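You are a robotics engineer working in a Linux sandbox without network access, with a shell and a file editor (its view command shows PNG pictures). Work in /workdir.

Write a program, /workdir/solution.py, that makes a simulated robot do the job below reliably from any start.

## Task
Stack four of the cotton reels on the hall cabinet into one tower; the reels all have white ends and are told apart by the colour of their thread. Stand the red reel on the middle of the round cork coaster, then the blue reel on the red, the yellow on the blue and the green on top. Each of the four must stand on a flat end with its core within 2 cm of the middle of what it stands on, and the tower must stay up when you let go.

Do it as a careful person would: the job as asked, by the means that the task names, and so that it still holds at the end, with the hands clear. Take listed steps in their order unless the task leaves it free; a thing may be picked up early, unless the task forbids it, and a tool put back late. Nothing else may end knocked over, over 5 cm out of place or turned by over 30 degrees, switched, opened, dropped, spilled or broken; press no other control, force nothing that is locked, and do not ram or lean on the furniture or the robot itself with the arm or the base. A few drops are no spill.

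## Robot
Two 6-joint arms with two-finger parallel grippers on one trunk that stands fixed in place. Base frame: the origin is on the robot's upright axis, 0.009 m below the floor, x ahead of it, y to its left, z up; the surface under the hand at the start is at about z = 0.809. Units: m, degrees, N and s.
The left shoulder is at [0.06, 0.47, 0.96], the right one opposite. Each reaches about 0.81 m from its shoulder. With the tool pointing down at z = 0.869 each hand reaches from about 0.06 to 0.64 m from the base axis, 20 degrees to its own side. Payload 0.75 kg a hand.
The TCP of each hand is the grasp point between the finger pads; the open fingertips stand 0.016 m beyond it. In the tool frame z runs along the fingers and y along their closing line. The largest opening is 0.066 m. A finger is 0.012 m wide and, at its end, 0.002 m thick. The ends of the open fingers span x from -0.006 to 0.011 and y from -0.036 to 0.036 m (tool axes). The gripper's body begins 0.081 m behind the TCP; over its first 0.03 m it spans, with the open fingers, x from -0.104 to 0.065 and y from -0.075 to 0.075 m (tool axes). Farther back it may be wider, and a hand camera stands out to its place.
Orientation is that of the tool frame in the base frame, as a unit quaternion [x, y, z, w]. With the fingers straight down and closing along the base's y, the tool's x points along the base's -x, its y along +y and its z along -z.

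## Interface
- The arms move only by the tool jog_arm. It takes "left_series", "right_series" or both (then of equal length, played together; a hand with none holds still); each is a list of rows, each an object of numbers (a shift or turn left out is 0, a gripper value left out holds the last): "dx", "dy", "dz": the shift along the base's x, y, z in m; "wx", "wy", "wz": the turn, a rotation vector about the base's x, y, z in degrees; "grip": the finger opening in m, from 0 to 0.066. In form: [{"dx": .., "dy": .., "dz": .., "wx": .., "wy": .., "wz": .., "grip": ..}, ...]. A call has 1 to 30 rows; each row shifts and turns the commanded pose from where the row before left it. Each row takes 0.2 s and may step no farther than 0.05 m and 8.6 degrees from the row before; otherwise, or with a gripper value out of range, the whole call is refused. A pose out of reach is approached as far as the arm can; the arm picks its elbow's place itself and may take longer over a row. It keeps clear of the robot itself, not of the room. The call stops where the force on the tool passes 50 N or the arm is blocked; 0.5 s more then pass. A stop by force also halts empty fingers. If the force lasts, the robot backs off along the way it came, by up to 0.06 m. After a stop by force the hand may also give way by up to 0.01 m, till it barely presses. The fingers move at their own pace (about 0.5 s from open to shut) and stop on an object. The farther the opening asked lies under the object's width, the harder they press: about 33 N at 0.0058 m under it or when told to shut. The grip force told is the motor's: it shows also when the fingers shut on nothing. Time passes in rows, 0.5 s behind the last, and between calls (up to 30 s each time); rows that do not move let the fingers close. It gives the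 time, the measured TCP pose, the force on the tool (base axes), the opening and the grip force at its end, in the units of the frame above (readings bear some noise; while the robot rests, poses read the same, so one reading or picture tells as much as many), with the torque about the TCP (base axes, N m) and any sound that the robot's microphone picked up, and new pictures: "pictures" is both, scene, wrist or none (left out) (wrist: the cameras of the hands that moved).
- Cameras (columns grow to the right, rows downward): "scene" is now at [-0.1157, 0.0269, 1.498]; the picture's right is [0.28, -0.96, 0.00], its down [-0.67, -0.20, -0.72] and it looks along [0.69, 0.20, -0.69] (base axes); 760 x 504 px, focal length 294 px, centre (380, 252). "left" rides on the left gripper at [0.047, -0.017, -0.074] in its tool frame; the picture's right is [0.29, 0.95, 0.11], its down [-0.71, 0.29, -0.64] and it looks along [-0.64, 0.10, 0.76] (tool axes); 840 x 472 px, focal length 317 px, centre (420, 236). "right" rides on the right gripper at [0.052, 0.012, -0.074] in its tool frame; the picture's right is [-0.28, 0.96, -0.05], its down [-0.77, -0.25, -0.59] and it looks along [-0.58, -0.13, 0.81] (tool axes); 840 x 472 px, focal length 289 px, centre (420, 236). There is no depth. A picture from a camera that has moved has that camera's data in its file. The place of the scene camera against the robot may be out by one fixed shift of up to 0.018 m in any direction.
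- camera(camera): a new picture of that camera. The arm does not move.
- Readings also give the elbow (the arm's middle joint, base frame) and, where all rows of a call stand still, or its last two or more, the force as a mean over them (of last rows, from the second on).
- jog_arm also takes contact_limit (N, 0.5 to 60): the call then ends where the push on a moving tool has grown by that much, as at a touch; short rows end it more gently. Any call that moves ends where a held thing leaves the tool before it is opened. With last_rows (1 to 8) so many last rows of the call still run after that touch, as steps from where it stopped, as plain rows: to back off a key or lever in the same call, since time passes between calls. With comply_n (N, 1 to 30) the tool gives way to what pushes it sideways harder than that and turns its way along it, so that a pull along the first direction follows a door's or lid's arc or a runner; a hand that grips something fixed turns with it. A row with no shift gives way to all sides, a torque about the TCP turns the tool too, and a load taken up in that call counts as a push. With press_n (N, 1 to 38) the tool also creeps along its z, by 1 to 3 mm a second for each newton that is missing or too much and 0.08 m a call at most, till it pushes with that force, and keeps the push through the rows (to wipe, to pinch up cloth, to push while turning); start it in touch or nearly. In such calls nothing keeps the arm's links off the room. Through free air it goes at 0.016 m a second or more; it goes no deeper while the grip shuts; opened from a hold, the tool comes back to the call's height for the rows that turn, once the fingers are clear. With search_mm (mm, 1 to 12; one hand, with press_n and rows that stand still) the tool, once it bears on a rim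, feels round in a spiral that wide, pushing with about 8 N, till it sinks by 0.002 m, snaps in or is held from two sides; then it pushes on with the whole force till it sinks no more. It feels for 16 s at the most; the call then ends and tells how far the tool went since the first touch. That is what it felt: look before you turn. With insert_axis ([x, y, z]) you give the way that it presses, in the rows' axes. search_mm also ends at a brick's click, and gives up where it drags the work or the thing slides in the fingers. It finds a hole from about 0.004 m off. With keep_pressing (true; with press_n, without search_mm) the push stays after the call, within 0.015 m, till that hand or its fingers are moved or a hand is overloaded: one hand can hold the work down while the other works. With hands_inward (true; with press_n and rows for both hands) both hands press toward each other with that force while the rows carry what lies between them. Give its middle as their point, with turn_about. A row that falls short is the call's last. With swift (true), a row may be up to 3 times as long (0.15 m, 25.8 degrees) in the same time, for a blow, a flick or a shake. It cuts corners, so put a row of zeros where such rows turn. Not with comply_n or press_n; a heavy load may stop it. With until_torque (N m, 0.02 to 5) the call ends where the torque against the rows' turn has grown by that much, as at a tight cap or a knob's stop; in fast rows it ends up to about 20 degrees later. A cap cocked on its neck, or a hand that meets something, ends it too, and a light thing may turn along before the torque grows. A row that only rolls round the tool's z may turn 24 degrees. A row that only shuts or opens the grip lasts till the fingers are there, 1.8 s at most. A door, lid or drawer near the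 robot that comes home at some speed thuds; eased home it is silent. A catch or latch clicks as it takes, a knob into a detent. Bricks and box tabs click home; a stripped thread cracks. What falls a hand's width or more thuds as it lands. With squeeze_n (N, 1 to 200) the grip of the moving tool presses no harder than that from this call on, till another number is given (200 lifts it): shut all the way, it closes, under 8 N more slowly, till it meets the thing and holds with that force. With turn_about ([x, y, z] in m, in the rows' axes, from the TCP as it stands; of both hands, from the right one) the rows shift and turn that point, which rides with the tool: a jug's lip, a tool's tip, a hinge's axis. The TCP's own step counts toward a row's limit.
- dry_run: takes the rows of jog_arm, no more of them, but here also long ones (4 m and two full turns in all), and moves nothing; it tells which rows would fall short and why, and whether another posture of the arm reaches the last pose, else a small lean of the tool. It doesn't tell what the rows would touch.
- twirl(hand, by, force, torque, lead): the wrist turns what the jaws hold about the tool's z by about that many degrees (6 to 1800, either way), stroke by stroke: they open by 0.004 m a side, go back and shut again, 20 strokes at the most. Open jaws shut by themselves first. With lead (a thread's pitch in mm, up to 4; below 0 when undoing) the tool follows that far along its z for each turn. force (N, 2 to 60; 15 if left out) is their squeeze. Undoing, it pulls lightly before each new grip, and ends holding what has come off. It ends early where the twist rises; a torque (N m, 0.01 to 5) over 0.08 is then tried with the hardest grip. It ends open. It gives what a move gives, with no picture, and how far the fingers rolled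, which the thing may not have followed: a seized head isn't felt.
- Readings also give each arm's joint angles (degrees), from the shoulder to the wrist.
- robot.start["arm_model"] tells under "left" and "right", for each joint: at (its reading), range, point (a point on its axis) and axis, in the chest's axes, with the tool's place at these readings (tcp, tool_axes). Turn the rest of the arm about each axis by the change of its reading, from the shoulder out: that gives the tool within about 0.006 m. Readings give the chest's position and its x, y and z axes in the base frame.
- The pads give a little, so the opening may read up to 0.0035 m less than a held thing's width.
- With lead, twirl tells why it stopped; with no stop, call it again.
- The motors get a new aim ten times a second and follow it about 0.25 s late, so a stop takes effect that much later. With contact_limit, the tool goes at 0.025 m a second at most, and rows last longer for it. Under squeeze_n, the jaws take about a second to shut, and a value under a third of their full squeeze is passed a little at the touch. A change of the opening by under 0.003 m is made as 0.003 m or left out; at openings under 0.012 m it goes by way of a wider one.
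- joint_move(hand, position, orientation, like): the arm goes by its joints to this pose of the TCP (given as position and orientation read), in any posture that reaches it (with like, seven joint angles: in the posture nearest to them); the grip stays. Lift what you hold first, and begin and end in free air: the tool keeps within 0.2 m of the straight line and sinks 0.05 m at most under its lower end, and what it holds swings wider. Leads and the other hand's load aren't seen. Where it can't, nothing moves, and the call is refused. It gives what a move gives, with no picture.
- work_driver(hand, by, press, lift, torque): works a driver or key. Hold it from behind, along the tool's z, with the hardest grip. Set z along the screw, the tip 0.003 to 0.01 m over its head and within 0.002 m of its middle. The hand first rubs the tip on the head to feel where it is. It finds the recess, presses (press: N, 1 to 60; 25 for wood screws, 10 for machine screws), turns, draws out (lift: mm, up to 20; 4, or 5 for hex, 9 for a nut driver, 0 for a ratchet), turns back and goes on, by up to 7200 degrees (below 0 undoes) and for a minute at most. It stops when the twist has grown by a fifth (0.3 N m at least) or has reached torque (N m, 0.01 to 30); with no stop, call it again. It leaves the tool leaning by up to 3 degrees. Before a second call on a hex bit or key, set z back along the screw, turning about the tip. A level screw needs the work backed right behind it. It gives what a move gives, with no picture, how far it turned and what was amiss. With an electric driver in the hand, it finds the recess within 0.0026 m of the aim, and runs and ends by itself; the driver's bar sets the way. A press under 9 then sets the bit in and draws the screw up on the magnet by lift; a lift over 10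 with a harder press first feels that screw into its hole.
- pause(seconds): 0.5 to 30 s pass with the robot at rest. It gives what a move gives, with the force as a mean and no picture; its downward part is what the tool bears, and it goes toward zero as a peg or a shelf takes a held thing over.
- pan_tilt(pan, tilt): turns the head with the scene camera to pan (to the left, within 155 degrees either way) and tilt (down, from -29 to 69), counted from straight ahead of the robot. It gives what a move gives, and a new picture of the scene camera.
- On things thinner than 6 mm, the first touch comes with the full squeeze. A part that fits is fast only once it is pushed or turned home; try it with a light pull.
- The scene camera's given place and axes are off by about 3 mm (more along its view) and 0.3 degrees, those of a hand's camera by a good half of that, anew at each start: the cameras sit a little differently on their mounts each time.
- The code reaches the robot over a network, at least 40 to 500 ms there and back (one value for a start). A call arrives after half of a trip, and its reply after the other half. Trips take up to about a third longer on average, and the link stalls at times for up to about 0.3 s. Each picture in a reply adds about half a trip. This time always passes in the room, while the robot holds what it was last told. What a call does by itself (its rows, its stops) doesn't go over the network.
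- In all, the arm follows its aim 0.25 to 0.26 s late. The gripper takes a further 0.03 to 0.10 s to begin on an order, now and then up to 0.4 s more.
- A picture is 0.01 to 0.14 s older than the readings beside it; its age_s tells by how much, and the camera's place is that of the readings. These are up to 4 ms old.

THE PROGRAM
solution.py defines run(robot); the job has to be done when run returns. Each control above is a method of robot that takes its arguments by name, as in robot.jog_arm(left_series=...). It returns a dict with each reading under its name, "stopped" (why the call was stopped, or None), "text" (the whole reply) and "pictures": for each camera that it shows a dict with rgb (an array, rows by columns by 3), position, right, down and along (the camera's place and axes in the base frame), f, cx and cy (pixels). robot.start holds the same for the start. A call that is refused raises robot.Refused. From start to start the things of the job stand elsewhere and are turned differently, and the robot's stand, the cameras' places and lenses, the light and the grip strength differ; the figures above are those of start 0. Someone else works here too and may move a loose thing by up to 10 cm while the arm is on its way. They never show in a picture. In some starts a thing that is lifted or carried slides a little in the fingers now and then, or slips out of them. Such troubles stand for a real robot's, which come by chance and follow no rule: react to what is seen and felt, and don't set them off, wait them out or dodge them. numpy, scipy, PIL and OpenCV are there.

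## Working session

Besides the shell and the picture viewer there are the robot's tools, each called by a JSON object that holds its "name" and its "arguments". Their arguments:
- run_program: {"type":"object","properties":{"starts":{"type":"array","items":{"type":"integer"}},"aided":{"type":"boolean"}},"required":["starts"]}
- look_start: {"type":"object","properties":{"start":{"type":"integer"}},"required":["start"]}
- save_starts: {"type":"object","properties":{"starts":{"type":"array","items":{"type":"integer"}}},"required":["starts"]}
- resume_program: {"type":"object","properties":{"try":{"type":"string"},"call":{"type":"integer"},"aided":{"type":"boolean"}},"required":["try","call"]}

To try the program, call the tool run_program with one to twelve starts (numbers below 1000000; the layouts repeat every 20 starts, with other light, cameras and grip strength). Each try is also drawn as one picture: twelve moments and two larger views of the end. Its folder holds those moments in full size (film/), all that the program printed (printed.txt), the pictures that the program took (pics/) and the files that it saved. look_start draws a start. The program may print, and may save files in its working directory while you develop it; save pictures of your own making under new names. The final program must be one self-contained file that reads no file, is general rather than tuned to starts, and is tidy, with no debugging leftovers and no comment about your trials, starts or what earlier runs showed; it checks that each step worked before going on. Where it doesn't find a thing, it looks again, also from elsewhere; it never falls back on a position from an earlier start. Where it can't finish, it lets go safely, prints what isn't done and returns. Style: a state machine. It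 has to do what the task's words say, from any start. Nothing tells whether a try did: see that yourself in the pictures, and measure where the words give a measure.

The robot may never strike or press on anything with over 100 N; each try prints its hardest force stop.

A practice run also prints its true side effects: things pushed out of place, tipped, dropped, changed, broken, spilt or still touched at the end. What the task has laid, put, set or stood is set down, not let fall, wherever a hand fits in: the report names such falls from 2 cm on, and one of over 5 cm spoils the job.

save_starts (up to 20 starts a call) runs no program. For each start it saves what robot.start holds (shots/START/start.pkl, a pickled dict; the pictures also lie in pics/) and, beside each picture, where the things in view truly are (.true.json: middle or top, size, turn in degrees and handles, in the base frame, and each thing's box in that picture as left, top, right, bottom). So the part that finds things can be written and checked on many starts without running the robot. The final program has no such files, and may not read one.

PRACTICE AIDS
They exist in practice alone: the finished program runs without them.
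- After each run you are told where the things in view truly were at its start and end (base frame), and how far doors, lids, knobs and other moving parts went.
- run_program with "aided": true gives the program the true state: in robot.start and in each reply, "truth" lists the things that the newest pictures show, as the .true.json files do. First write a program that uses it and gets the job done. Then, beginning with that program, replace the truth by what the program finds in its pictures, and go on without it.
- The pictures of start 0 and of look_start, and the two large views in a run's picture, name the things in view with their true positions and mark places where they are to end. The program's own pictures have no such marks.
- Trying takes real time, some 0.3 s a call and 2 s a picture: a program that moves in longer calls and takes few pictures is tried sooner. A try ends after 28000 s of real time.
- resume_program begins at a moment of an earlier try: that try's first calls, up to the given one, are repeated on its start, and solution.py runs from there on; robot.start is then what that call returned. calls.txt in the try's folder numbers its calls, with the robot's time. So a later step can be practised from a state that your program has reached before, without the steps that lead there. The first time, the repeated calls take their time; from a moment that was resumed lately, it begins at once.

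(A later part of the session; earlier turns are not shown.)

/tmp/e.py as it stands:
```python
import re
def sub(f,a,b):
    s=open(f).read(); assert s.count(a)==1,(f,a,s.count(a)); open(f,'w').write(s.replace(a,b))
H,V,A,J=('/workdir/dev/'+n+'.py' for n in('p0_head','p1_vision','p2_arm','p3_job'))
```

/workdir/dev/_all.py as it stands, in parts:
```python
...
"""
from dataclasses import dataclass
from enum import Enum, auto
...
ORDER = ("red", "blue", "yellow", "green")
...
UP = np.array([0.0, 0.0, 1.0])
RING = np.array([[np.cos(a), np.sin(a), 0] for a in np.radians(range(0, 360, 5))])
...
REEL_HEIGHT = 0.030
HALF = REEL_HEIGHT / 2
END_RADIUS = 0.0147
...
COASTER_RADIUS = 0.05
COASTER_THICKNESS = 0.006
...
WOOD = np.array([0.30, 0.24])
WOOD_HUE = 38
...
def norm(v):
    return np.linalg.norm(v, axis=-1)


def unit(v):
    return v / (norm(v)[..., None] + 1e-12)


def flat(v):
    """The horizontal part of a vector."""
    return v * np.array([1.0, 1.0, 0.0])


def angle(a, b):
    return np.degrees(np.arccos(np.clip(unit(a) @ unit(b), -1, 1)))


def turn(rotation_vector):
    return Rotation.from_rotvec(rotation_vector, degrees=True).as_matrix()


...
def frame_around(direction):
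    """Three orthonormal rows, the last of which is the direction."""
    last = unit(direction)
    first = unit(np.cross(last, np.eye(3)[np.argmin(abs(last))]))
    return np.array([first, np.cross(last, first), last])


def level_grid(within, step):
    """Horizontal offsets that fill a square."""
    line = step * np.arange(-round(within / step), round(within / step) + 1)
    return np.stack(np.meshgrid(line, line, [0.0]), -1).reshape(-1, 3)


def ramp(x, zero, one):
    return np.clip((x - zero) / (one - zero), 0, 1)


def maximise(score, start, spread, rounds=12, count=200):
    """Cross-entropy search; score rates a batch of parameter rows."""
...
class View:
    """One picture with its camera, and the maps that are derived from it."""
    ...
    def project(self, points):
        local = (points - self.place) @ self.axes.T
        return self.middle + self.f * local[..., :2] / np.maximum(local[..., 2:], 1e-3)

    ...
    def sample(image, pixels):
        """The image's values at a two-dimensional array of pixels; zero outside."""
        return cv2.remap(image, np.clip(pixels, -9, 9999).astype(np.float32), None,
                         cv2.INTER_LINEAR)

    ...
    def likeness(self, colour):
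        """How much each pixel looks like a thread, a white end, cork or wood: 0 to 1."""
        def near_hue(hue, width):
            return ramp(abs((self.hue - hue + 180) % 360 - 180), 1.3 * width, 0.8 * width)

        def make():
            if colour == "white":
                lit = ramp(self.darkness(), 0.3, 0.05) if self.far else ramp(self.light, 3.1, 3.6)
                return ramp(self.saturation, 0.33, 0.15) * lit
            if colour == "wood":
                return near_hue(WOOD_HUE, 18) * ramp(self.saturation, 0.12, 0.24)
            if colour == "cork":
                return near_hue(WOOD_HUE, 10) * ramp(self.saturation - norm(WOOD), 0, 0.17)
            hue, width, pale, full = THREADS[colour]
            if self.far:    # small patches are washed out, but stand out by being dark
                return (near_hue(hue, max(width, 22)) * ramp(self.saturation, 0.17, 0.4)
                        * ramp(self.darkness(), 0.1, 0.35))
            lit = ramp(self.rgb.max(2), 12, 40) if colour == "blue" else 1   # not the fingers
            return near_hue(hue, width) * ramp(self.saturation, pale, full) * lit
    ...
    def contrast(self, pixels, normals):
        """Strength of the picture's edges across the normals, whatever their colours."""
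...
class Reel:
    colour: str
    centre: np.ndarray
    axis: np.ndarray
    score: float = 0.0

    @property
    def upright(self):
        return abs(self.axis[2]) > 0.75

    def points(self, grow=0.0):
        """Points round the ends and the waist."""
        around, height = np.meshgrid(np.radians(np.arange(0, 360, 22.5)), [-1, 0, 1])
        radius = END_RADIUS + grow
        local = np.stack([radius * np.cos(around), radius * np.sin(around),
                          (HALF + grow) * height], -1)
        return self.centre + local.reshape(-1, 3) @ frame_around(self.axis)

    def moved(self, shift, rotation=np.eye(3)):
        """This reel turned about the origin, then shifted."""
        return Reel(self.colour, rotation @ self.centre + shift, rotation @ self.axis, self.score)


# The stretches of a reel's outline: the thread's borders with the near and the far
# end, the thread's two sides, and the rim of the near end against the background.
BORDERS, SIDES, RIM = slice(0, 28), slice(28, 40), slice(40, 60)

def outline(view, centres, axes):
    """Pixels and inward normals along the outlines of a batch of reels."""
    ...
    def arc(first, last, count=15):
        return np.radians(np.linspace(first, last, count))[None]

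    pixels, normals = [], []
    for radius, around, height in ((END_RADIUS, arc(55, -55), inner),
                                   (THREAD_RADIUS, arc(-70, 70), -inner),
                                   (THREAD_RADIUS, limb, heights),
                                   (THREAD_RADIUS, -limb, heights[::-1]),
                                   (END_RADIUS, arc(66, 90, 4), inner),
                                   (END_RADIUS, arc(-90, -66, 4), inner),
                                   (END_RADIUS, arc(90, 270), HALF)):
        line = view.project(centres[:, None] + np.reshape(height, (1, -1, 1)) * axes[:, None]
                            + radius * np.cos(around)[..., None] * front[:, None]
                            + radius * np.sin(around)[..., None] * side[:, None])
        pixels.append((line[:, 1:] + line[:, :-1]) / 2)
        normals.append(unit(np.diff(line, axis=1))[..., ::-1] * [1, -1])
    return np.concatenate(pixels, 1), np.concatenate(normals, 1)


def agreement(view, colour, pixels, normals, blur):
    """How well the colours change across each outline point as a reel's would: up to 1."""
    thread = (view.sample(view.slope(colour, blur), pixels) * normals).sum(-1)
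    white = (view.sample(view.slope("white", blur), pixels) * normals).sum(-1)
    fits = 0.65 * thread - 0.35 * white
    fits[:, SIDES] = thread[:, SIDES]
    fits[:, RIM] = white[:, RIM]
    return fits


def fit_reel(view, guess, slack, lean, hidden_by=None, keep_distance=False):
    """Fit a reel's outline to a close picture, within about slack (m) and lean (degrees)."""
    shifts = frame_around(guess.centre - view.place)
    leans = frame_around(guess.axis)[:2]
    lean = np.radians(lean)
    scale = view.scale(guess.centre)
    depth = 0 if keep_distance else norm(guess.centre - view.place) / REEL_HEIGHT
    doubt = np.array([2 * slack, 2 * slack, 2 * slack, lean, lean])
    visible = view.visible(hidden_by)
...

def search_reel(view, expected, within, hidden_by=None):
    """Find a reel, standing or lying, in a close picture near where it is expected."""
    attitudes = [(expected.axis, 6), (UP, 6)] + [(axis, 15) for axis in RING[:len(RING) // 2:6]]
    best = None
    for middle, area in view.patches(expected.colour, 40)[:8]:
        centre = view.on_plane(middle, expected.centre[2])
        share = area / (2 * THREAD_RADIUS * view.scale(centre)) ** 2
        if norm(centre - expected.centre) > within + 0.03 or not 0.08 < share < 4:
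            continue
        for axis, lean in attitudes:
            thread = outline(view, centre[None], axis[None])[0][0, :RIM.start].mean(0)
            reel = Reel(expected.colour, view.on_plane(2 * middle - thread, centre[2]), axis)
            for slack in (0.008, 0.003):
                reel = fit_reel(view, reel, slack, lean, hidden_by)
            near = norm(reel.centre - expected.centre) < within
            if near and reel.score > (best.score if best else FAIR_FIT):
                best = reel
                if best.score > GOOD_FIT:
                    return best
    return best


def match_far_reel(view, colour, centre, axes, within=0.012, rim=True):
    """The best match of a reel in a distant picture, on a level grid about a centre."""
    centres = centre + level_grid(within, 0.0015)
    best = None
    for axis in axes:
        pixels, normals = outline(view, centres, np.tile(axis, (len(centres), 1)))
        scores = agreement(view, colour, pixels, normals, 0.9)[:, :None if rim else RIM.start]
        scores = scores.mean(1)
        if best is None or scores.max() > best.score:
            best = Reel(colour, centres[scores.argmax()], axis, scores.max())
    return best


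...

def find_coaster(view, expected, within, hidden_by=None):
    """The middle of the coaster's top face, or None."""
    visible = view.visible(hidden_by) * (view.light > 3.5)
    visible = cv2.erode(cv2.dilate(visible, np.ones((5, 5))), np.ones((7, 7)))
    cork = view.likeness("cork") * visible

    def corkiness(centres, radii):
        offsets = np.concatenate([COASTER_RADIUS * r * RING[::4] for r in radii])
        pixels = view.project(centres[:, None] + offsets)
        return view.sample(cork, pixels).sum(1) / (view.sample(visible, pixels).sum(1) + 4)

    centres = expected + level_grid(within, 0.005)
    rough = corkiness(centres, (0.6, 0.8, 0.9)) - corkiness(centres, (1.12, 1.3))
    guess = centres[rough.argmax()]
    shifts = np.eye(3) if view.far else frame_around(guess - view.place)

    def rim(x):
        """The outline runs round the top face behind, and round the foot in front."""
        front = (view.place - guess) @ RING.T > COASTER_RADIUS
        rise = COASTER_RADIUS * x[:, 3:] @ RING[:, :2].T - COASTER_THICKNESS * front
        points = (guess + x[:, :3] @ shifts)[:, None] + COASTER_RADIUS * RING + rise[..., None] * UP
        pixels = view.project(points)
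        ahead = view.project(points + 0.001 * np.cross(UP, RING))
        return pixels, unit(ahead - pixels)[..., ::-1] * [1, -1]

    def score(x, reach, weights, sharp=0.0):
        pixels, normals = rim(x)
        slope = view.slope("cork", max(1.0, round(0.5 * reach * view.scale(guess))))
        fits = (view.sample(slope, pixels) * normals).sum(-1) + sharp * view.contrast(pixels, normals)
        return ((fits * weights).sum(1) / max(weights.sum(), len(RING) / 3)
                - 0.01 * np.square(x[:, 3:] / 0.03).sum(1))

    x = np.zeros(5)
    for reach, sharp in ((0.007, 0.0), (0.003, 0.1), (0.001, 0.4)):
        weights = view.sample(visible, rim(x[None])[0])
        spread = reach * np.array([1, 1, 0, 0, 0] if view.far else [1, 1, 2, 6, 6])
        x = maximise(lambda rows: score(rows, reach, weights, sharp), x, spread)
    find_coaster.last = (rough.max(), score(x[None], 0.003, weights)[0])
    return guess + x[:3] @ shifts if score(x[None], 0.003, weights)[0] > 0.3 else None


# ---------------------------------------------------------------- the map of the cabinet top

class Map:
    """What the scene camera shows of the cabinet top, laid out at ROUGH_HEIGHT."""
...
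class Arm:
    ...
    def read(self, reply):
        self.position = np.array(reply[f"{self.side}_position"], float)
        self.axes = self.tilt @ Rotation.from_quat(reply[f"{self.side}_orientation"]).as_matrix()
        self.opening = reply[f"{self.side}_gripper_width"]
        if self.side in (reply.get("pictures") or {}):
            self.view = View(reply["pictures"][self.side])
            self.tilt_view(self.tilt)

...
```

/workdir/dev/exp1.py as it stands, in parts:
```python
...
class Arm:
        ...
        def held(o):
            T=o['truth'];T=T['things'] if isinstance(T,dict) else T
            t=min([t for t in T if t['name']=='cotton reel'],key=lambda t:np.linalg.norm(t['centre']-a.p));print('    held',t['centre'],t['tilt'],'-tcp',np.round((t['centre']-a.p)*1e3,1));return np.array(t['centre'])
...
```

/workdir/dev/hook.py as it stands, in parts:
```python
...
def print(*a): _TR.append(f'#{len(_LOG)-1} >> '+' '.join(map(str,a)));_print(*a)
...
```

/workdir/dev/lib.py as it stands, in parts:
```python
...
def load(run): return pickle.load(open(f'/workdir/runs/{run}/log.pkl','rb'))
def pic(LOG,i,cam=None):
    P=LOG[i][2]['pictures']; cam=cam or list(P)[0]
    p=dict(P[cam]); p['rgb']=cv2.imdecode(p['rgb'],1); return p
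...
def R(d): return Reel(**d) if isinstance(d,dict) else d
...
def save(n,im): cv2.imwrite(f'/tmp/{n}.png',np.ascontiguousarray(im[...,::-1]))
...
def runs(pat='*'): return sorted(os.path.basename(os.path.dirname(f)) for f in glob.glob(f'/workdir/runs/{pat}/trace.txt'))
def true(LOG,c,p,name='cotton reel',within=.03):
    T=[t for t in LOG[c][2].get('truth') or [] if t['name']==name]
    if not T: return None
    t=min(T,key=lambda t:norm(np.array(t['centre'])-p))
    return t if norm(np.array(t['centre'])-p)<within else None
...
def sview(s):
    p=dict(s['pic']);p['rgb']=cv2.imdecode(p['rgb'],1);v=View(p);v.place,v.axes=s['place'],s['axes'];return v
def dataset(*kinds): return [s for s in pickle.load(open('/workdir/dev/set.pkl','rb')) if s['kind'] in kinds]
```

View /tmp/a.png

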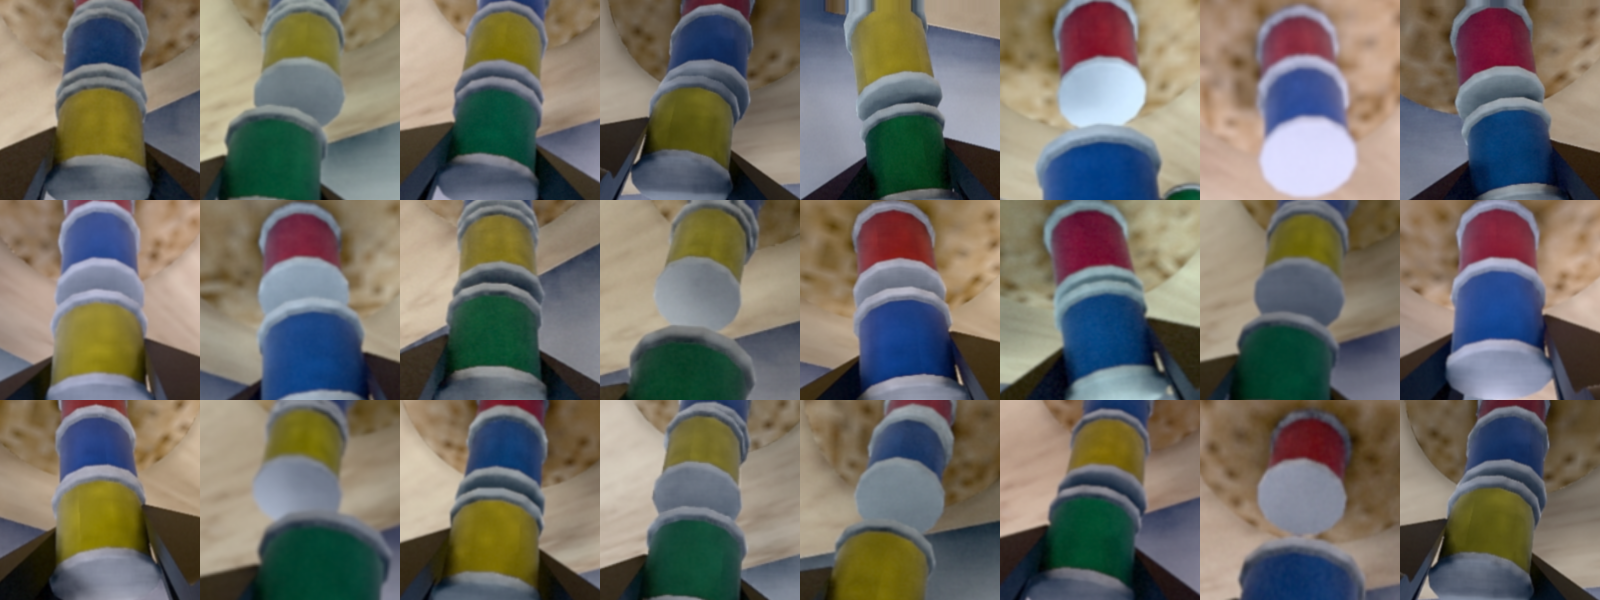

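```bash
cd /workdir && cat > /tmp/a.py <<'E'
from e import *
sub(V,"""# The stretches of a reel's outline: the thread's borders with the near and the far
# end, the thread's two sides, and the rim of the near end against the background.
BORDERS, SIDES, RIM = slice(0, 28), slice(28, 40), slice(40, 60)""",
"""# The stretches of a reel's outline: the thread's borders with the two ends, the
# thread's sides, and the rims of the near and the far end against the background.
BORDERS, SIDES, RIM, FAR_RIM = slice(0, 28), slice(28, 40), slice(40, 64), slice(64, 78)""")
sub(V,"""                                   (END_RADIUS, arc(90, 270), HALF)):""","""                                   (END_RADIUS, limb, np.linspace(inner, HALF, 3)),
                                   (END_RADIUS, -limb, np.linspace(HALF, inner, 3)),
                                   (END_RADIUS, arc(90, 270), HALF),
                                   (END_RADIUS, arc(-80, -40, 5), -HALF),
                                   (END_RADIUS, arc(40, 80, 5), -HALF),
                                   (END_RADIUS, limb, np.linspace(-HALF, -inner, 4)),
                                   (END_RADIUS, -limb, np.linspace(-inner, -HALF, 4))):""")
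sub(V,"    fits[:, RIM] = white[:, RIM]","    fits[:, RIM.start:] = white[:, RIM.start:]")
s=open(V).read();a=s.index('def fit_reel');b=s.index('def search_reel')
s=s[:a]+'''def fit_reel(view, guess, slack, lean, hidden_by=None, known=np.zeros(3)):
    """Fit a reel's outline to a close picture, within about slack (m) and lean (degrees).

    Along the direction `known`, the guess is better than the picture and is kept.
    """
    shifts = frame_around(known if known.any() else guess.centre - view.place)
    leans = frame_around(guess.axis)[:2]
    lean = np.radians(lean)
    scale = view.scale(guess.centre)
    depth = 0 if known.any() else norm(guess.centre - view.place) / REEL_HEIGHT
    doubt = np.array([2 * slack, 2 * slack, 2 * slack, lean, lean])
    visible = view.visible(hidden_by)

    def pose(x):
        return guess.centre + x[:, :3] @ shifts, unit(guess.axis + x[:, 3:] @ leans)

    def score(x, blur, sharp):
        pixels, normals = outline(view, *pose(x))
        fits = agreement(view, guess.colour, pixels, normals, blur) * view.sample(visible, pixels)
        if sharp is not None:
            fits[:, SIDES] *= 0.3     # sheen and shade falsify the colour there
            fits = 0.6 * sharp * (fits + view.contrast(pixels, normals))
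        return fits.mean(1) - 0.01 * np.square(x / doubt).sum(1)

    def refine(x, reach, sharp=None):
        blur, sway = max(1.0, round(0.6 * reach * scale)), min(lean, 40 * reach)
        spread = [reach, reach, min(reach, 0.003) * depth, sway, sway]
        return maximise(lambda rows: score(rows, blur, sharp), x, spread)

    x = refine(refine(np.zeros(5), slack), 0.0016)
    x = refine(x, 0.0007, view.sample(visible, outline(view, *pose(x[None]))[0]))
    centres, axes = pose(x[None])
    pixels, normals = outline(view, centres, axes)
    weights = view.sample(visible, pixels)
    weights[:, RIM.start:] *= 0.4
    fits = agreement(view, guess.colour, pixels, normals, max(1.0, round(0.0006 * scale)))
    fit_reel.last = (fits[0], view.contrast(pixels, normals)[0])
    return Reel(guess.colour, centres[0], axes[0], (fits * weights).sum() / max(weights.sum(), 24))


'''+s[b:]
s=s.replace("[:, :None if rim else RIM.start]","[:, :RIM.stop if rim else RIM.start]")
open(V,'w').write(s)
E
python /tmp/a.py; cat > dev/t_held.py <<'E'
import sys;sys.path.insert(0,'/workdir/dev')
import os;os.environ['OMP_NUM_THREADS']=os.environ['OPENBLAS_NUM_THREADS']='1'
from lib import *
from multiprocessing import Pool
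cv2.setNumThreads(1)
S=dataset('held')[::3]
def one(i):
    s=S[i];v=sview(s);g=R(s['ref']);sight=unit(g.centre-v.place);out=[]
    h=fit_reel(v,g,.002,1,known=sight);out.append((0,0,h.score,*fit_reel.last))
    for sl in (.003,.005,.008):
        r=fit_reel(v,fit_reel(v,g,sl,15),.002,6)
        out.append((1e3*(r.centre-g.centre)@sight,angle(r.axis,sight)-angle(g.axis,sight),r.score,*fit_reel.last))
    return s['run'],s['c'],g.colour,out
with Pool(2) as p: O=p.map(one,range(len(S)))
pickle.dump(O,open('/tmp/held.pkl','wb'))
np.set_printoptions(precision=2)
for col in ORDER:
    A=np.array([[x[:3] for x in o[3]] for o in O if o[2]==col]);b=A[np.arange(len(A)),1+A[:,1:,2].argmax(1)]
    P=lambda x:np.percentile(x,[0,10,50,90,100])
    print(col,len(A),'depth',P(b[:,0]),'lean',P(b[:,1]),'gain',P(b[:,2]-A[:,0,2]),'s0',P(A[:,0,2]))
E
time python dev/t_held.py
```

```text
red 70 depth [-1.35 -1.06 -0.56  0.35  0.79] lean [-0.89 -0.68 -0.41 -0.19  0.09] gain [-0.01 -0.    0.    0.02  0.04] s0 [0.59 0.66 0.71 0.77 0.85]
blue 52 depth [-2.7  -1.37 -0.47  0.38  9.66] lean [-9.61 -0.64 -0.2  -0.08  0.12] gain [-0.1  -0.01 -0.    0.01  0.06] s0 [0.55 0.58 0.61 0.68 0.76]
yellow 48 depth [-1.3  -0.98 -0.35  1.98 14.43] lean [-16.86  -1.3   -0.36   0.33   0.88] gain [-0.2  -0.01 -0.    0.01  0.08] s0 [0.52 0.56 0.62 0.68 0.79]
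green 38 depth [-2.11 -1.24 -0.67  0.56 18.47] lean [-16.96  -1.24  -0.35  -0.13   0.13] gain [-0.04 -0.03 -0.    0.    0.02] s0 [0.48 0.52 0.57 0.63 0.71]
real	1m51.801s
user	3m28.232s
sys	0m10.648s
```

```bash
cd /workdir && cat > /tmp/a.py <<'E'
import pickle,numpy as np
O=pickle.load(open('/tmp/held.pkl','rb'))
for run,c,col,out in O:
    if any(abs(x[0])>2.5 or abs(x[1])>3 for x in out):
        print(run,c,col,' | '.join('%.0f %.0f s%.2f all%.2f c%.2f'%(x[0],x[1],x[2],x[3].mean(),x[4].mean()) for x in out))
E
python /tmp/a.py | cut -c1-170
```

```text
004_start1 43 blue 0 0 s0.60 all0.51 c1.68 | -1 -0 s0.61 all0.53 c1.71 | 10 -9 s0.63 all0.51 c1.34 | 10 -9 s0.62 all0.51 c1.34
007_start4 68 yellow 0 0 s0.64 all0.50 c1.81 | 12 -13 s0.65 all0.55 c1.33 | 13 -13 s0.64 all0.55 c1.33 | 12 -13 s0.65 all0.55 c1.33
007_start4 74 yellow 0 0 s0.64 all0.48 c1.76 | 14 -17 s0.63 all0.56 c1.34 | 15 -17 s0.63 all0.56 c1.34 | 15 -17 s0.63 all0.56 c1.34
007_start4 93 green 0 0 s0.56 all0.42 c1.68 | -0 -0 s0.56 all0.42 c1.68 | 21 -25 s0.37 all0.32 c1.27 | -2 -1 s0.52 all0.41 c1.67
007_start4 96 green 0 0 s0.55 all0.41 c1.64 | -2 -1 s0.52 all0.42 c1.70 | 21 -25 s0.51 all0.44 c1.32 | 21 -25 s0.51 all0.44 c1.31
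007_start4 103 green 0 0 s0.55 all0.40 c1.64 | -2 -1 s0.52 all0.41 c1.70 | 21 -25 s0.42 all0.39 c1.37 | -2 -1 s0.52 all0.41 c1.70
007_start5 79 yellow 0 0 s0.62 all0.49 c1.76 | 0 -0 s0.61 all0.49 c1.77 | 13 -12 s0.54 all0.45 c1.26 | 0 -0 s0.61 all0.49 c1.77
007_start5 105 green 0 0 s0.55 all0.42 c1.67 | -2 -1 s0.48 all0.41 c1.76 | 18 -17 s0.55 all0.45 c1.28 | -2 -1 s0.48 all0.41 c1.76
008_start12 86 yellow 0 0 s0.63 all0.51 c1.68 | 1 1 s0.65 all0.51 c1.75 | 1 0 s0.63 all0.50 c1.71 | 2 -5 s0.49 all0.45 c1.42
008_start12 111 green 0 0 s0.51 all0.37 c1.61 | 10 -17 s0.47 all0.41 c1.37 | 10 -17 s0.47 all0.41 c1.37 | 10 -17 s0.47 all0.41 c1.37
008_start13 47 blue 0 0 s0.59 all0.50 c1.80 | -0 -0 s0.58 all0.50 c1.81 | 6 -10 s0.59 all0.49 c1.61 | -0 -0 s0.58 all0.50 c1.81
008_start13 53 blue 0 0 s0.59 all0.49 c1.80 | -0 -0 s0.59 all0.49 c1.80 | -0 -0 s0.59 all0.49 c1.81 | 6 -8 s0.65 all0.51 c1.49
008_start14 47 blue 0 0 s0.58 all0.50 c1.62 | -3 -1 s0.48 all0.47 c1.66 | -3 -1 s0.48 all0.47 c1.66 | -3 -1 s0.49 all0.47 c1.65
008_start14 72 yellow 0 0 s0.62 all0.49 c1.63 | -0 -0 s0.62 all0.49 c1.64 | 18 -16 s0.56 all0.43 c1.26 | -0 -0 s0.62 all0.50 c1.64
008_start18 73 yellow 0 0 s0.57 all0.50 c1.67 | 4 -3 s0.65 all0.55 c1.40 | 4 -3 s0.65 all0.55 c1.39 | 4 -3 s0.65 all0.55 c1.40
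008_start18 80 yellow 0 0 s0.56 all0.48 c1.58 | 3 -7 s0.49 all0.48 c1.38 | 4 -7 s0.50 all0.48 c1.39 | 4 -7 s0.50 all0.48 c1.39
008_start7 76 yellow 0 0 s0.61 all0.49 c1.66 | 8 -15 s0.42 all0.43 c1.30 | 8 -15 s0.42 all0.43 c1.30 | 8 -15 s0.42 all0.43 c1.30
008_start8 42 blue 0 0 s0.63 all0.57 c1.87 | 1 0 s0.64 all0.57 c1.92 | 1 -0 s0.64 all0.57 c1.92 | 16 -11 s0.61 all0.52 c1.30
```

```bash
cd /workdir && cat > /tmp/a.py <<'E'
from e import *
sub(V,"""    fit_reel.last = (fits[0], view.contrast(pixels, normals)[0])
    return Reel(guess.colour, centres[0], axes[0], (fits * weights).sum() / max(weights.sum(), 24))
""","""    return Reel(guess.colour, centres[0], axes[0], (fits * weights).sum() / max(weights.sum(), 24),
                sharpness)


def track_held_reel(view, last, hinge):
    \"\"\"Fit a reel that may have slid between the fingers, or swung about their closing line.\"\"\"
    still = fit_reel(view, last, 0.002, 1.5, known=last.centre - view.place)
    if (norm(still.centre - last.centre) < 0.001 and angle(still.axis, last.axis) < 1.5
            and still.sharpness > 0.9 * last.sharpness):
        return still
    tries = [fit_reel(view, Reel(last.colour, still.centre, turn(hinge * swing) @ last.axis), 0.006, 4)
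             for swing in range(-40, 41, 10)]
    best = fit_reel(view, max(tries, key=lambda reel: reel.sharpness), 0.002, 2)
    return max(tries + [best, still], key=lambda reel: reel.sharpness + 0.04 * (reel is still))
""")
sub(V,"""    weights[:, RIM.start:] *= 0.4
    fits = agreement(view, guess.colour, pixels, normals, max(1.0, round(0.0006 * scale)))
""","""    fits = agreement(view, guess.colour, pixels, normals, max(1.0, round(0.0006 * scale)))
    sharpness = np.mean(weights * (fits + view.contrast(pixels, normals)))
    weights[:, RIM.start:] *= 0.4
""")
sub(V,"""    score: float = 0.0
""","""    score: float = 0.0      # how well the colours along its outline agree
    sharpness: float = 0.0  # how closely its outline follows the edges
""")
sub(V,"return Reel(self.colour, rotation @ self.centre + shift, rotation @ self.axis, self.score)","return replace(self, centre=rotation @ self.centre + shift, axis=rotation @ self.axis)")
sub(H,"from dataclasses import dataclass","from dataclasses import dataclass, replace")
E
python /tmp/a.py; cat > dev/t_held.py <<'E'
import sys;sys.path.insert(0,'/workdir/dev')
import os;os.environ['OMP_NUM_THREADS']=os.environ['OPENBLAS_NUM_THREADS']='1'
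from lib import *
from multiprocessing import Pool
cv2.setNumThreads(1)
np.set_printoptions(precision=2);P=lambda x:np.percentile(x,[0,10,50,90,100])
S=dataset('held')[1::6]
def one(i):
    s=S[i];v=sview(s);g=R(s['ref']);sight=unit(g.centre-v.place);rng=np.random.default_rng(i)
    g=fit_reel(v,g,.002,1,known=sight)
    hinge=unit(np.cross(UP,v.axes[2]));r=turn(hinge*rng.uniform(-25,25));top=g.centre+.013*g.axis
    last=replace(g,centre=top+r@(g.centre-top)+UP*rng.uniform(0,.01)+np.cross(UP,hinge)*rng.uniform(-.003,.003),axis=r@g.axis)
    f=track_held_reel(v,last,hinge)
    return s['run'],s['c'],g.colour,1e3*norm(f.centre-g.centre),angle(f.axis,g.axis),f.score,f.sharpness/g.sharpness
with Pool(2) as p: O=p.map(one,range(len(S)))
print(len(O),P([o[3] for o in O]),P([o[4] for o in O]))
for o in O:
    if o[3]>2.5 or o[4]>3: print(o[:3],np.array(o[3:]))
E
cat > dev/t_sup.py <<'E'
import sys;sys.path.insert(0,'/workdir/dev')
import os;os.environ['OMP_NUM_THREADS']=os.environ['OPENBLAS_NUM_THREADS']='1'
from lib import *
from multiprocessing import Pool
cv2.setNumThreads(1)
np.set_printoptions(precision=2);P=lambda x:np.percentile(x,[0,10,50,90,100])
S=dataset('support')[::2]+dataset('support_check')
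def one(i):
    s=S[i];v=sview(s);g=R(s['ref']);h=R(s['held']);gap=(h.centre-g.centre)[2]-.03
    a=fit_reel(v,g,.003,3,h);b=fit_reel(v,g,.003,1,h,known=UP)
    return s['run'],s['c'],g.colour,'check' if 'check' in s['kind'] else 'far' if gap>.033 else 'mid' if gap>.012 else 'near',1e3*(a.centre-g.centre)[2],1e3*norm(b.centre-g.centre),b.score
with Pool(2) as p: O=p.map(one,range(len(S)))
for k in('far','mid','near','check'):
    for col in ORDER[:3]:
        A=np.array([o[4:] for o in O if o[2:4]==(col,k)]);print(k,col,len(A),'free dz',P(A[:,0]),'level err',P(A[:,1]),'s',P(A[:,2])[:3])
E
time python dev/t_held.py; time python dev/t_sup.py
```

```text
104 [0.03 0.16 0.61 1.06 2.85] [0.02 0.08 0.19 0.46 1.16]
('008_start14', 51, 'blue') [2.85 0.9  0.48 1.02]
far red 10 free dz [-1.74 -1.3  -0.08  1.03  1.17] level err [1.1  1.21 2.25 3.9  4.35] s [0.61 0.69 0.77]
far blue 13 free dz [-0.82 -0.61  1.18  2.11  2.61] level err [1.16 1.92 3.65 4.21 4.5 ] s [0.43 0.46 0.51]
far yellow 9 free dz [-3.02 -2.48 -0.42  1.18  1.21] level err [1.26 1.29 2.53 4.34 6.73] s [0.36 0.48 0.57]
mid red 17 free dz [-1.54  0.16  1.19  2.36  2.84] level err [1.03 1.05 1.6  3.27 3.87] s [0.61 0.62 0.78]
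mid blue 15 free dz [-1.14 -0.02  0.86  3.13  5.75] level err [0.07 0.48 1.14 2.1  2.91] s [0.39 0.41 0.53]
mid yellow 13 free dz [-1.16 -0.33  0.05  1.38  1.64] level err [0.49 1.   1.46 1.97 3.47] s [0.5  0.54 0.58]
near red 34 free dz [-0.9   0.41  2.19  3.08  3.4 ] level err [0.42 0.92 1.61 2.21 2.62] s [0.63 0.73 0.81]
near blue 38 free dz [-1.26 -0.07  1.1   2.56  4.38] level err [0.17 0.55 1.11 1.79 2.97] s [0.33 0.45 0.56]
near yellow 28 free dz [-1.25 -0.5   0.23  1.22  2.08] level err [0.33 0.51 1.3  1.83 2.59] s [0.48 0.54 0.65]
check red 19 free dz [-1.55  1.51  2.96  4.72  5.67] level err [0.28 0.61 1.06 2.51 2.92] s [0.48 0.56 0.73]
check blue 18 free dz [-1.45 -0.2   3.36  7.04  7.24] level err [0.54 0.79 1.44 2.55 3.64] s [0.26 0.36 0.53]
check yellow 16 free dz [-2.35 -2.24  0.26  2.7   4.01] level err [0.29 0.38 1.17 1.99 2.24] s [0.24 0.3  0.52]
real	1m25.139s
user	2m44.944s
sys	0m1.382s

real	0m39.589s
user	1m16.115s
sys	0m0.542s
```

```bash
cd /workdir && cat > /tmp/a.py <<'E'
import sys;sys.path.insert(0,'/workdir/dev')
from lib import *
S=dataset('coaster')[::2]+dataset('coaster_check');O=[]
for s in S:
    v=sview(s);r=find_coaster(v,s['ref'],.012,R(s['held']));O.append((find_coaster.last[1],s))
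O.sort(key=lambda o:o[0]);print([round(float(o[0]),2) for o in O[::5]])
seen=set();rows=[]
for sc,s in O:
    if s['run'] in seen: continue
    seen.add(s['run']);v=sview(s);print(s['run'],s['c'],sc)
    g=cv2.GaussianBlur(v.rgb,(0,0),1.5);w=np.log(g[...,0]+2)-np.log(g[...,2]+2)
    rows.append(cv2.resize(np.hstack([v.rgb,np.dstack([v.likeness('cork')*255]*3),np.dstack([np.clip(w/1.5,0,1)*255]*3)]).astype(np.uint8),None,fx=.55,fy=.55,interpolation=cv2.INTER_AREA)[:190])
    if len(rows)==5: break
save('a',np.vstack(rows))
E
python /tmp/a.py
```

```text
[0.2, 0.23, 0.27, 0.33, 0.36, 0.38, 0.4, 0.43, 0.43, 0.46, 0.49, 0.52, 0.53, 0.54, 0.55, 0.58, 0.6, 0.62, 0.64, 0.66, 0.69, 0.7, 0.76]
008_start10 109 0.2017588251842109
008_start15 110 0.22892956491842523
008_start14 15 0.3435853814583423
008_start11 14 0.43465727101277063
007_start3 15 0.43542196895222235
```

View /tmp/a.png

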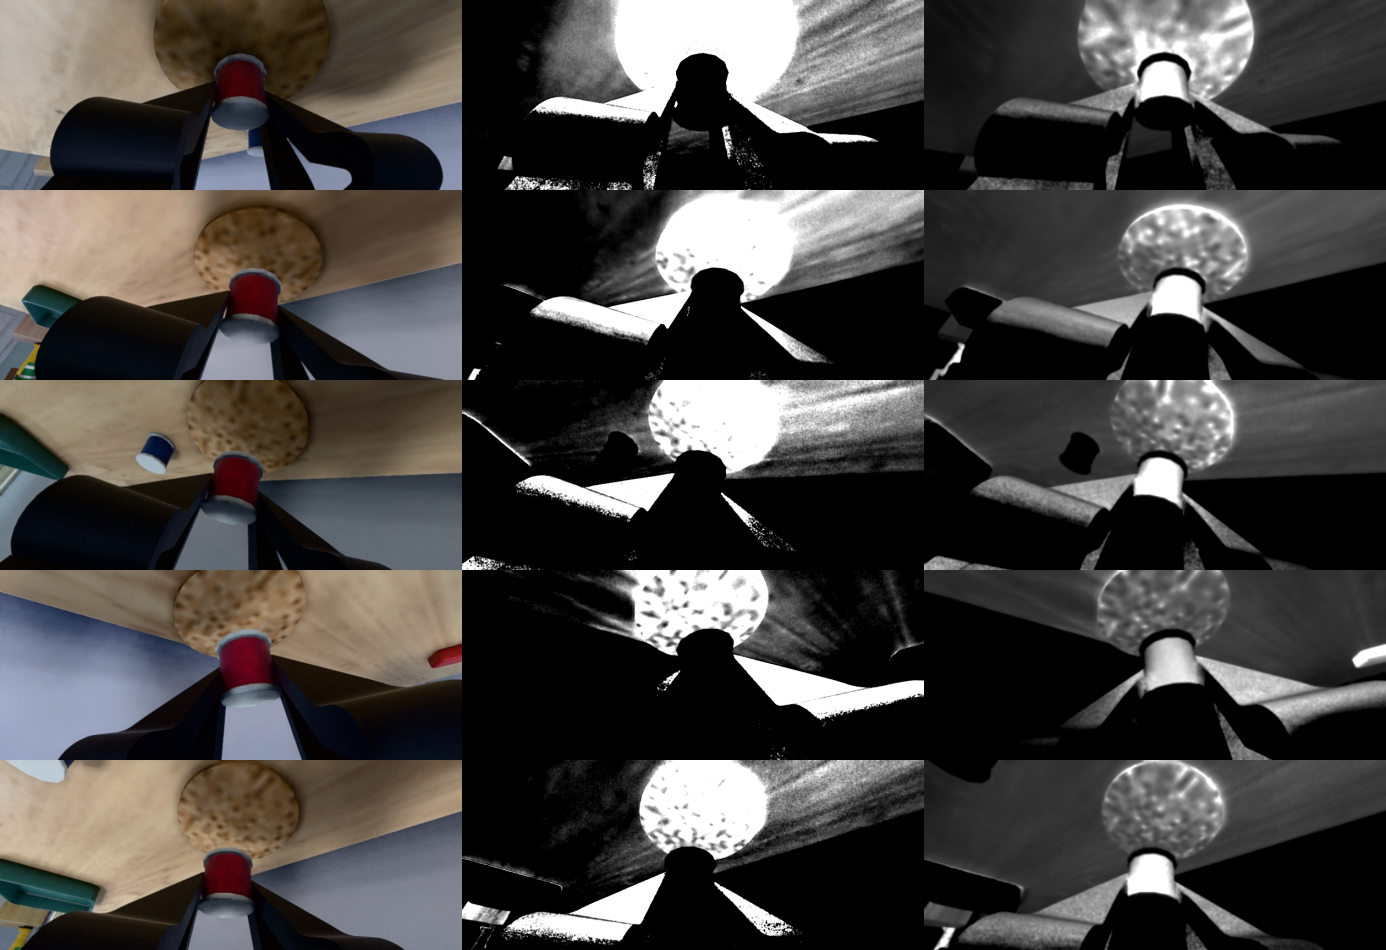

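```bash
cd /workdir && cat > /tmp/a.py <<'E'
from e import *
sub(V,"""            if colour == "cork":
                return near_hue(WOOD_HUE, 10) * ramp(self.saturation - norm(WOOD), 0, 0.17)
""","""            if colour == "cork":    # not capped at 1: wood in the shade is warm too
                warmth = self.saturation * (1 + 8 / (self.rgb.mean(2) + 4)) - 1.05 * norm(WOOD)
                return near_hue(WOOD_HUE, 16) * np.maximum(warmth, 0) / 0.2
""")
s=open(V).read();a=s.index('def find_coaster');b=s.index('# ---------------------------------------------------------------- the map')
s=s[:a]+'''def find_coaster(view, expected, within, hidden_by=None):
    """The middle of the coaster's top face, at the expected height; or None."""
    visible = view.visible(hidden_by) * (view.light > 3.4)
    visible = cv2.erode(cv2.dilate(visible, np.ones((5, 5))), np.ones((7, 7)))

    def rate(fits, weights):
        return (fits * weights).sum(1) / np.maximum(weights.sum(1), weights.shape[1] / 3)

    centres = expected + level_grid(within, 0.005)
    inside, outside = (view.project(centres[:, None] + share * COASTER_RADIUS * RING[::2])
                       for share in (0.88, 1.14))
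    steps = view.sample(view.likeness("cork"), inside) - view.sample(view.likeness("cork"), outside)
    guess = centres[rate(np.tanh(steps),
                         view.sample(visible, inside) * view.sample(visible, outside)).argmax()]

    def rim(x):
        """The outline runs round the top face behind, and round the foot in front."""
        front = (view.place - guess) @ RING.T > COASTER_RADIUS
        points = (guess + flat(x)[:, None] + (COASTER_RADIUS + x[:, 2:, None]) * RING
                  - COASTER_THICKNESS * front[:, None] * UP)
        pixels = view.project(points)
        ahead = view.project(points + 0.001 * np.cross(UP, RING))
        return pixels, unit(ahead - pixels)[..., ::-1] * [1, -1]

    def score(x, reach, weights, sharp=0.0):
        """x holds the shifts along the top and a change of the radius."""
        pixels, normals = rim(x)
        slope = view.slope("cork", max(1.0, round(0.5 * reach * view.scale(guess))))
        fits = np.tanh((view.sample(slope, pixels) * normals).sum(-1))
        return (rate(fits + sharp * view.contrast(pixels, normals), weights)
                - 0.01 * np.square(x[:, 2] / 0.001))

    x = np.zeros(3)
    for reach, sharp in ((0.005, 0.0), (0.002, 0.3)):
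        weights = view.sample(visible, rim(x[None])[0])
        x = maximise(lambda rows: score(rows, reach, weights, sharp), x, [reach, reach, 0.001])
    find_coaster.last = score(x[None], 0.002, weights)[0]
    return guess + flat(x) if score(x[None], 0.002, weights)[0] > 0.45 else None


'''+s[b:]
open(V,'w').write(s)
E
python /tmp/a.py; cat > dev/t_co.py <<'E'
import sys;sys.path.insert(0,'/workdir/dev')
import os;os.environ['OMP_NUM_THREADS']=os.environ['OPENBLAS_NUM_THREADS']='1'
from lib import *
from multiprocessing import Pool
cv2.setNumThreads(1)
np.set_printoptions(precision=2);P=lambda x:np.percentile(x,[0,10,50,90,100])
S=dataset('coaster','coaster_check')
def one(i):
    s=S[i];v=sview(s);h=R(s['held']);rng=np.random.default_rng(i)
    r=find_coaster(v,s['ref']+flat(rng.uniform(-.012,.012,3)),.025,h);a=find_coaster.last
    e=s['ref']+RING[rng.integers(72)]*rng.uniform(.05,.1);n=find_coaster(v,e,.025,h);b=find_coaster.last
    if n is not None and norm(n-s['ref'])<.008: b=0
    return (99 if r is None else 1e3*norm(r-s['ref'])),a,b
def far(run):
    LOG,EV=load(run);out=[]
    for c,(n,k,o) in enumerate(LOG[:150]):
        if 'scene' in o['pictures']:
            v=View(pic(LOG,c,'scene'),True);r=find_coaster(v,Map.MIDDLE+.006*UP,.35);a=find_coaster.last
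            t=true(LOG,c,np.zeros(3),'coaster',9)
            if t is None: continue
            p=np.array(t['centre']);m=v.project(p).astype(int);q=pic(LOG,c,'scene');k=int(v.scale(p)*.07)
            q['rgb'][m[1]-k:m[1]+k,m[0]-k:m[0]+k]=0;find_coaster(View(q,True),Map.MIDDLE+.006*UP,.35)
            out.append((99 if r is None else 1e3*norm(flat(r-p)),a,find_coaster.last,c))
    return out
with Pool(2) as p:
    O=np.array(p.map(one,range(len(S))));print('near err',P(O[:,0]),'score',P(O[:,1]),'false',P(O[:,2]))
    O=np.array(sum(p.map(far,runs('00[78]*')),[]));print('far err',P(O[:,0]),'score',P(O[:,1]),'false',P(O[:,2]));print(O[O[:,1]<.55])
E
time python dev/t_co.py
```

```text
near err [0.31 1.38 2.57 3.88 7.46] score [0.54 0.62 0.76 0.88 0.93] false [-0.02  0.05  0.2   0.47  0.75]
far err [  4.22   6.14  12.86  19.17 410.1 ] score [0.41 0.57 0.67 0.75 0.8 ] false [0.13 0.2  0.27 0.39 0.56]
[[ 21.39   0.55   0.21  57.  ]
 [ 21.21   0.49   0.22  82.  ]
 [ 21.21   0.48   0.22 109.  ]
 [ 99.     0.41   0.41   0.  ]
 [409.26   0.47   0.47  87.  ]
 [410.1    0.49   0.49 115.  ]
 [  9.37   0.53   0.35  87.  ]
 [  9.39   0.53   0.35 113.  ]]
real	0m42.783s
user	1m17.420s
sys	0m5.478s
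```

```bash
cd /workdir && cat > /tmp/a.py <<'E'
import sys;sys.path.insert(0,'/workdir/dev')
from lib import *
S=dataset('coaster','coaster_check');ims=[]
def add(v,n):
    im=np.dstack([np.clip(v.likeness('cork')/3,0,1)*255]*3).astype(np.uint8)
    for q in v.project(n+COASTER_RADIUS*RING): cv2.circle(im,tuple(q.astype(int)),2,(255,0,0),-1)
    cv2.putText(im,'%.2f'%find_coaster.last,(20,440),0,2,(0,255,0),3);ims.append(cv2.resize(im,(420,236),interpolation=cv2.INTER_AREA))
for i,s in enumerate(S):
    v=sview(s);h=R(s['held']);rng=np.random.default_rng(i);rng.uniform(-.012,.012,3)
    e=s['ref']+RING[rng.integers(72)]*rng.uniform(.05,.1);n=find_coaster(v,e,.025,h)
    if n is not None and norm(n-s['ref'])>.008 and find_coaster.last>.52 and len(ims)<7: add(v,n)
for run in runs('00[78]*'):
    LOG,EV=load(run)
    for c in (87,115):
        if c<len(LOG) and 'scene' in LOG[c][2]['pictures']:
            v=View(pic(LOG,c,'scene'),True);r=find_coaster(v,Map.MIDDLE+.006*UP,.35)
            if r is not None and norm(r-true(LOG,c,r,'coaster',9)['centre'])>.1: add(v,r);print(run)
ims+=[0*ims[0]]*9
save('a',np.vstack([np.hstack(ims[i:i+3]) for i in (0,3,6)]))
E
python /tmp/a.py
```

```text
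008_start18
008_start18
```

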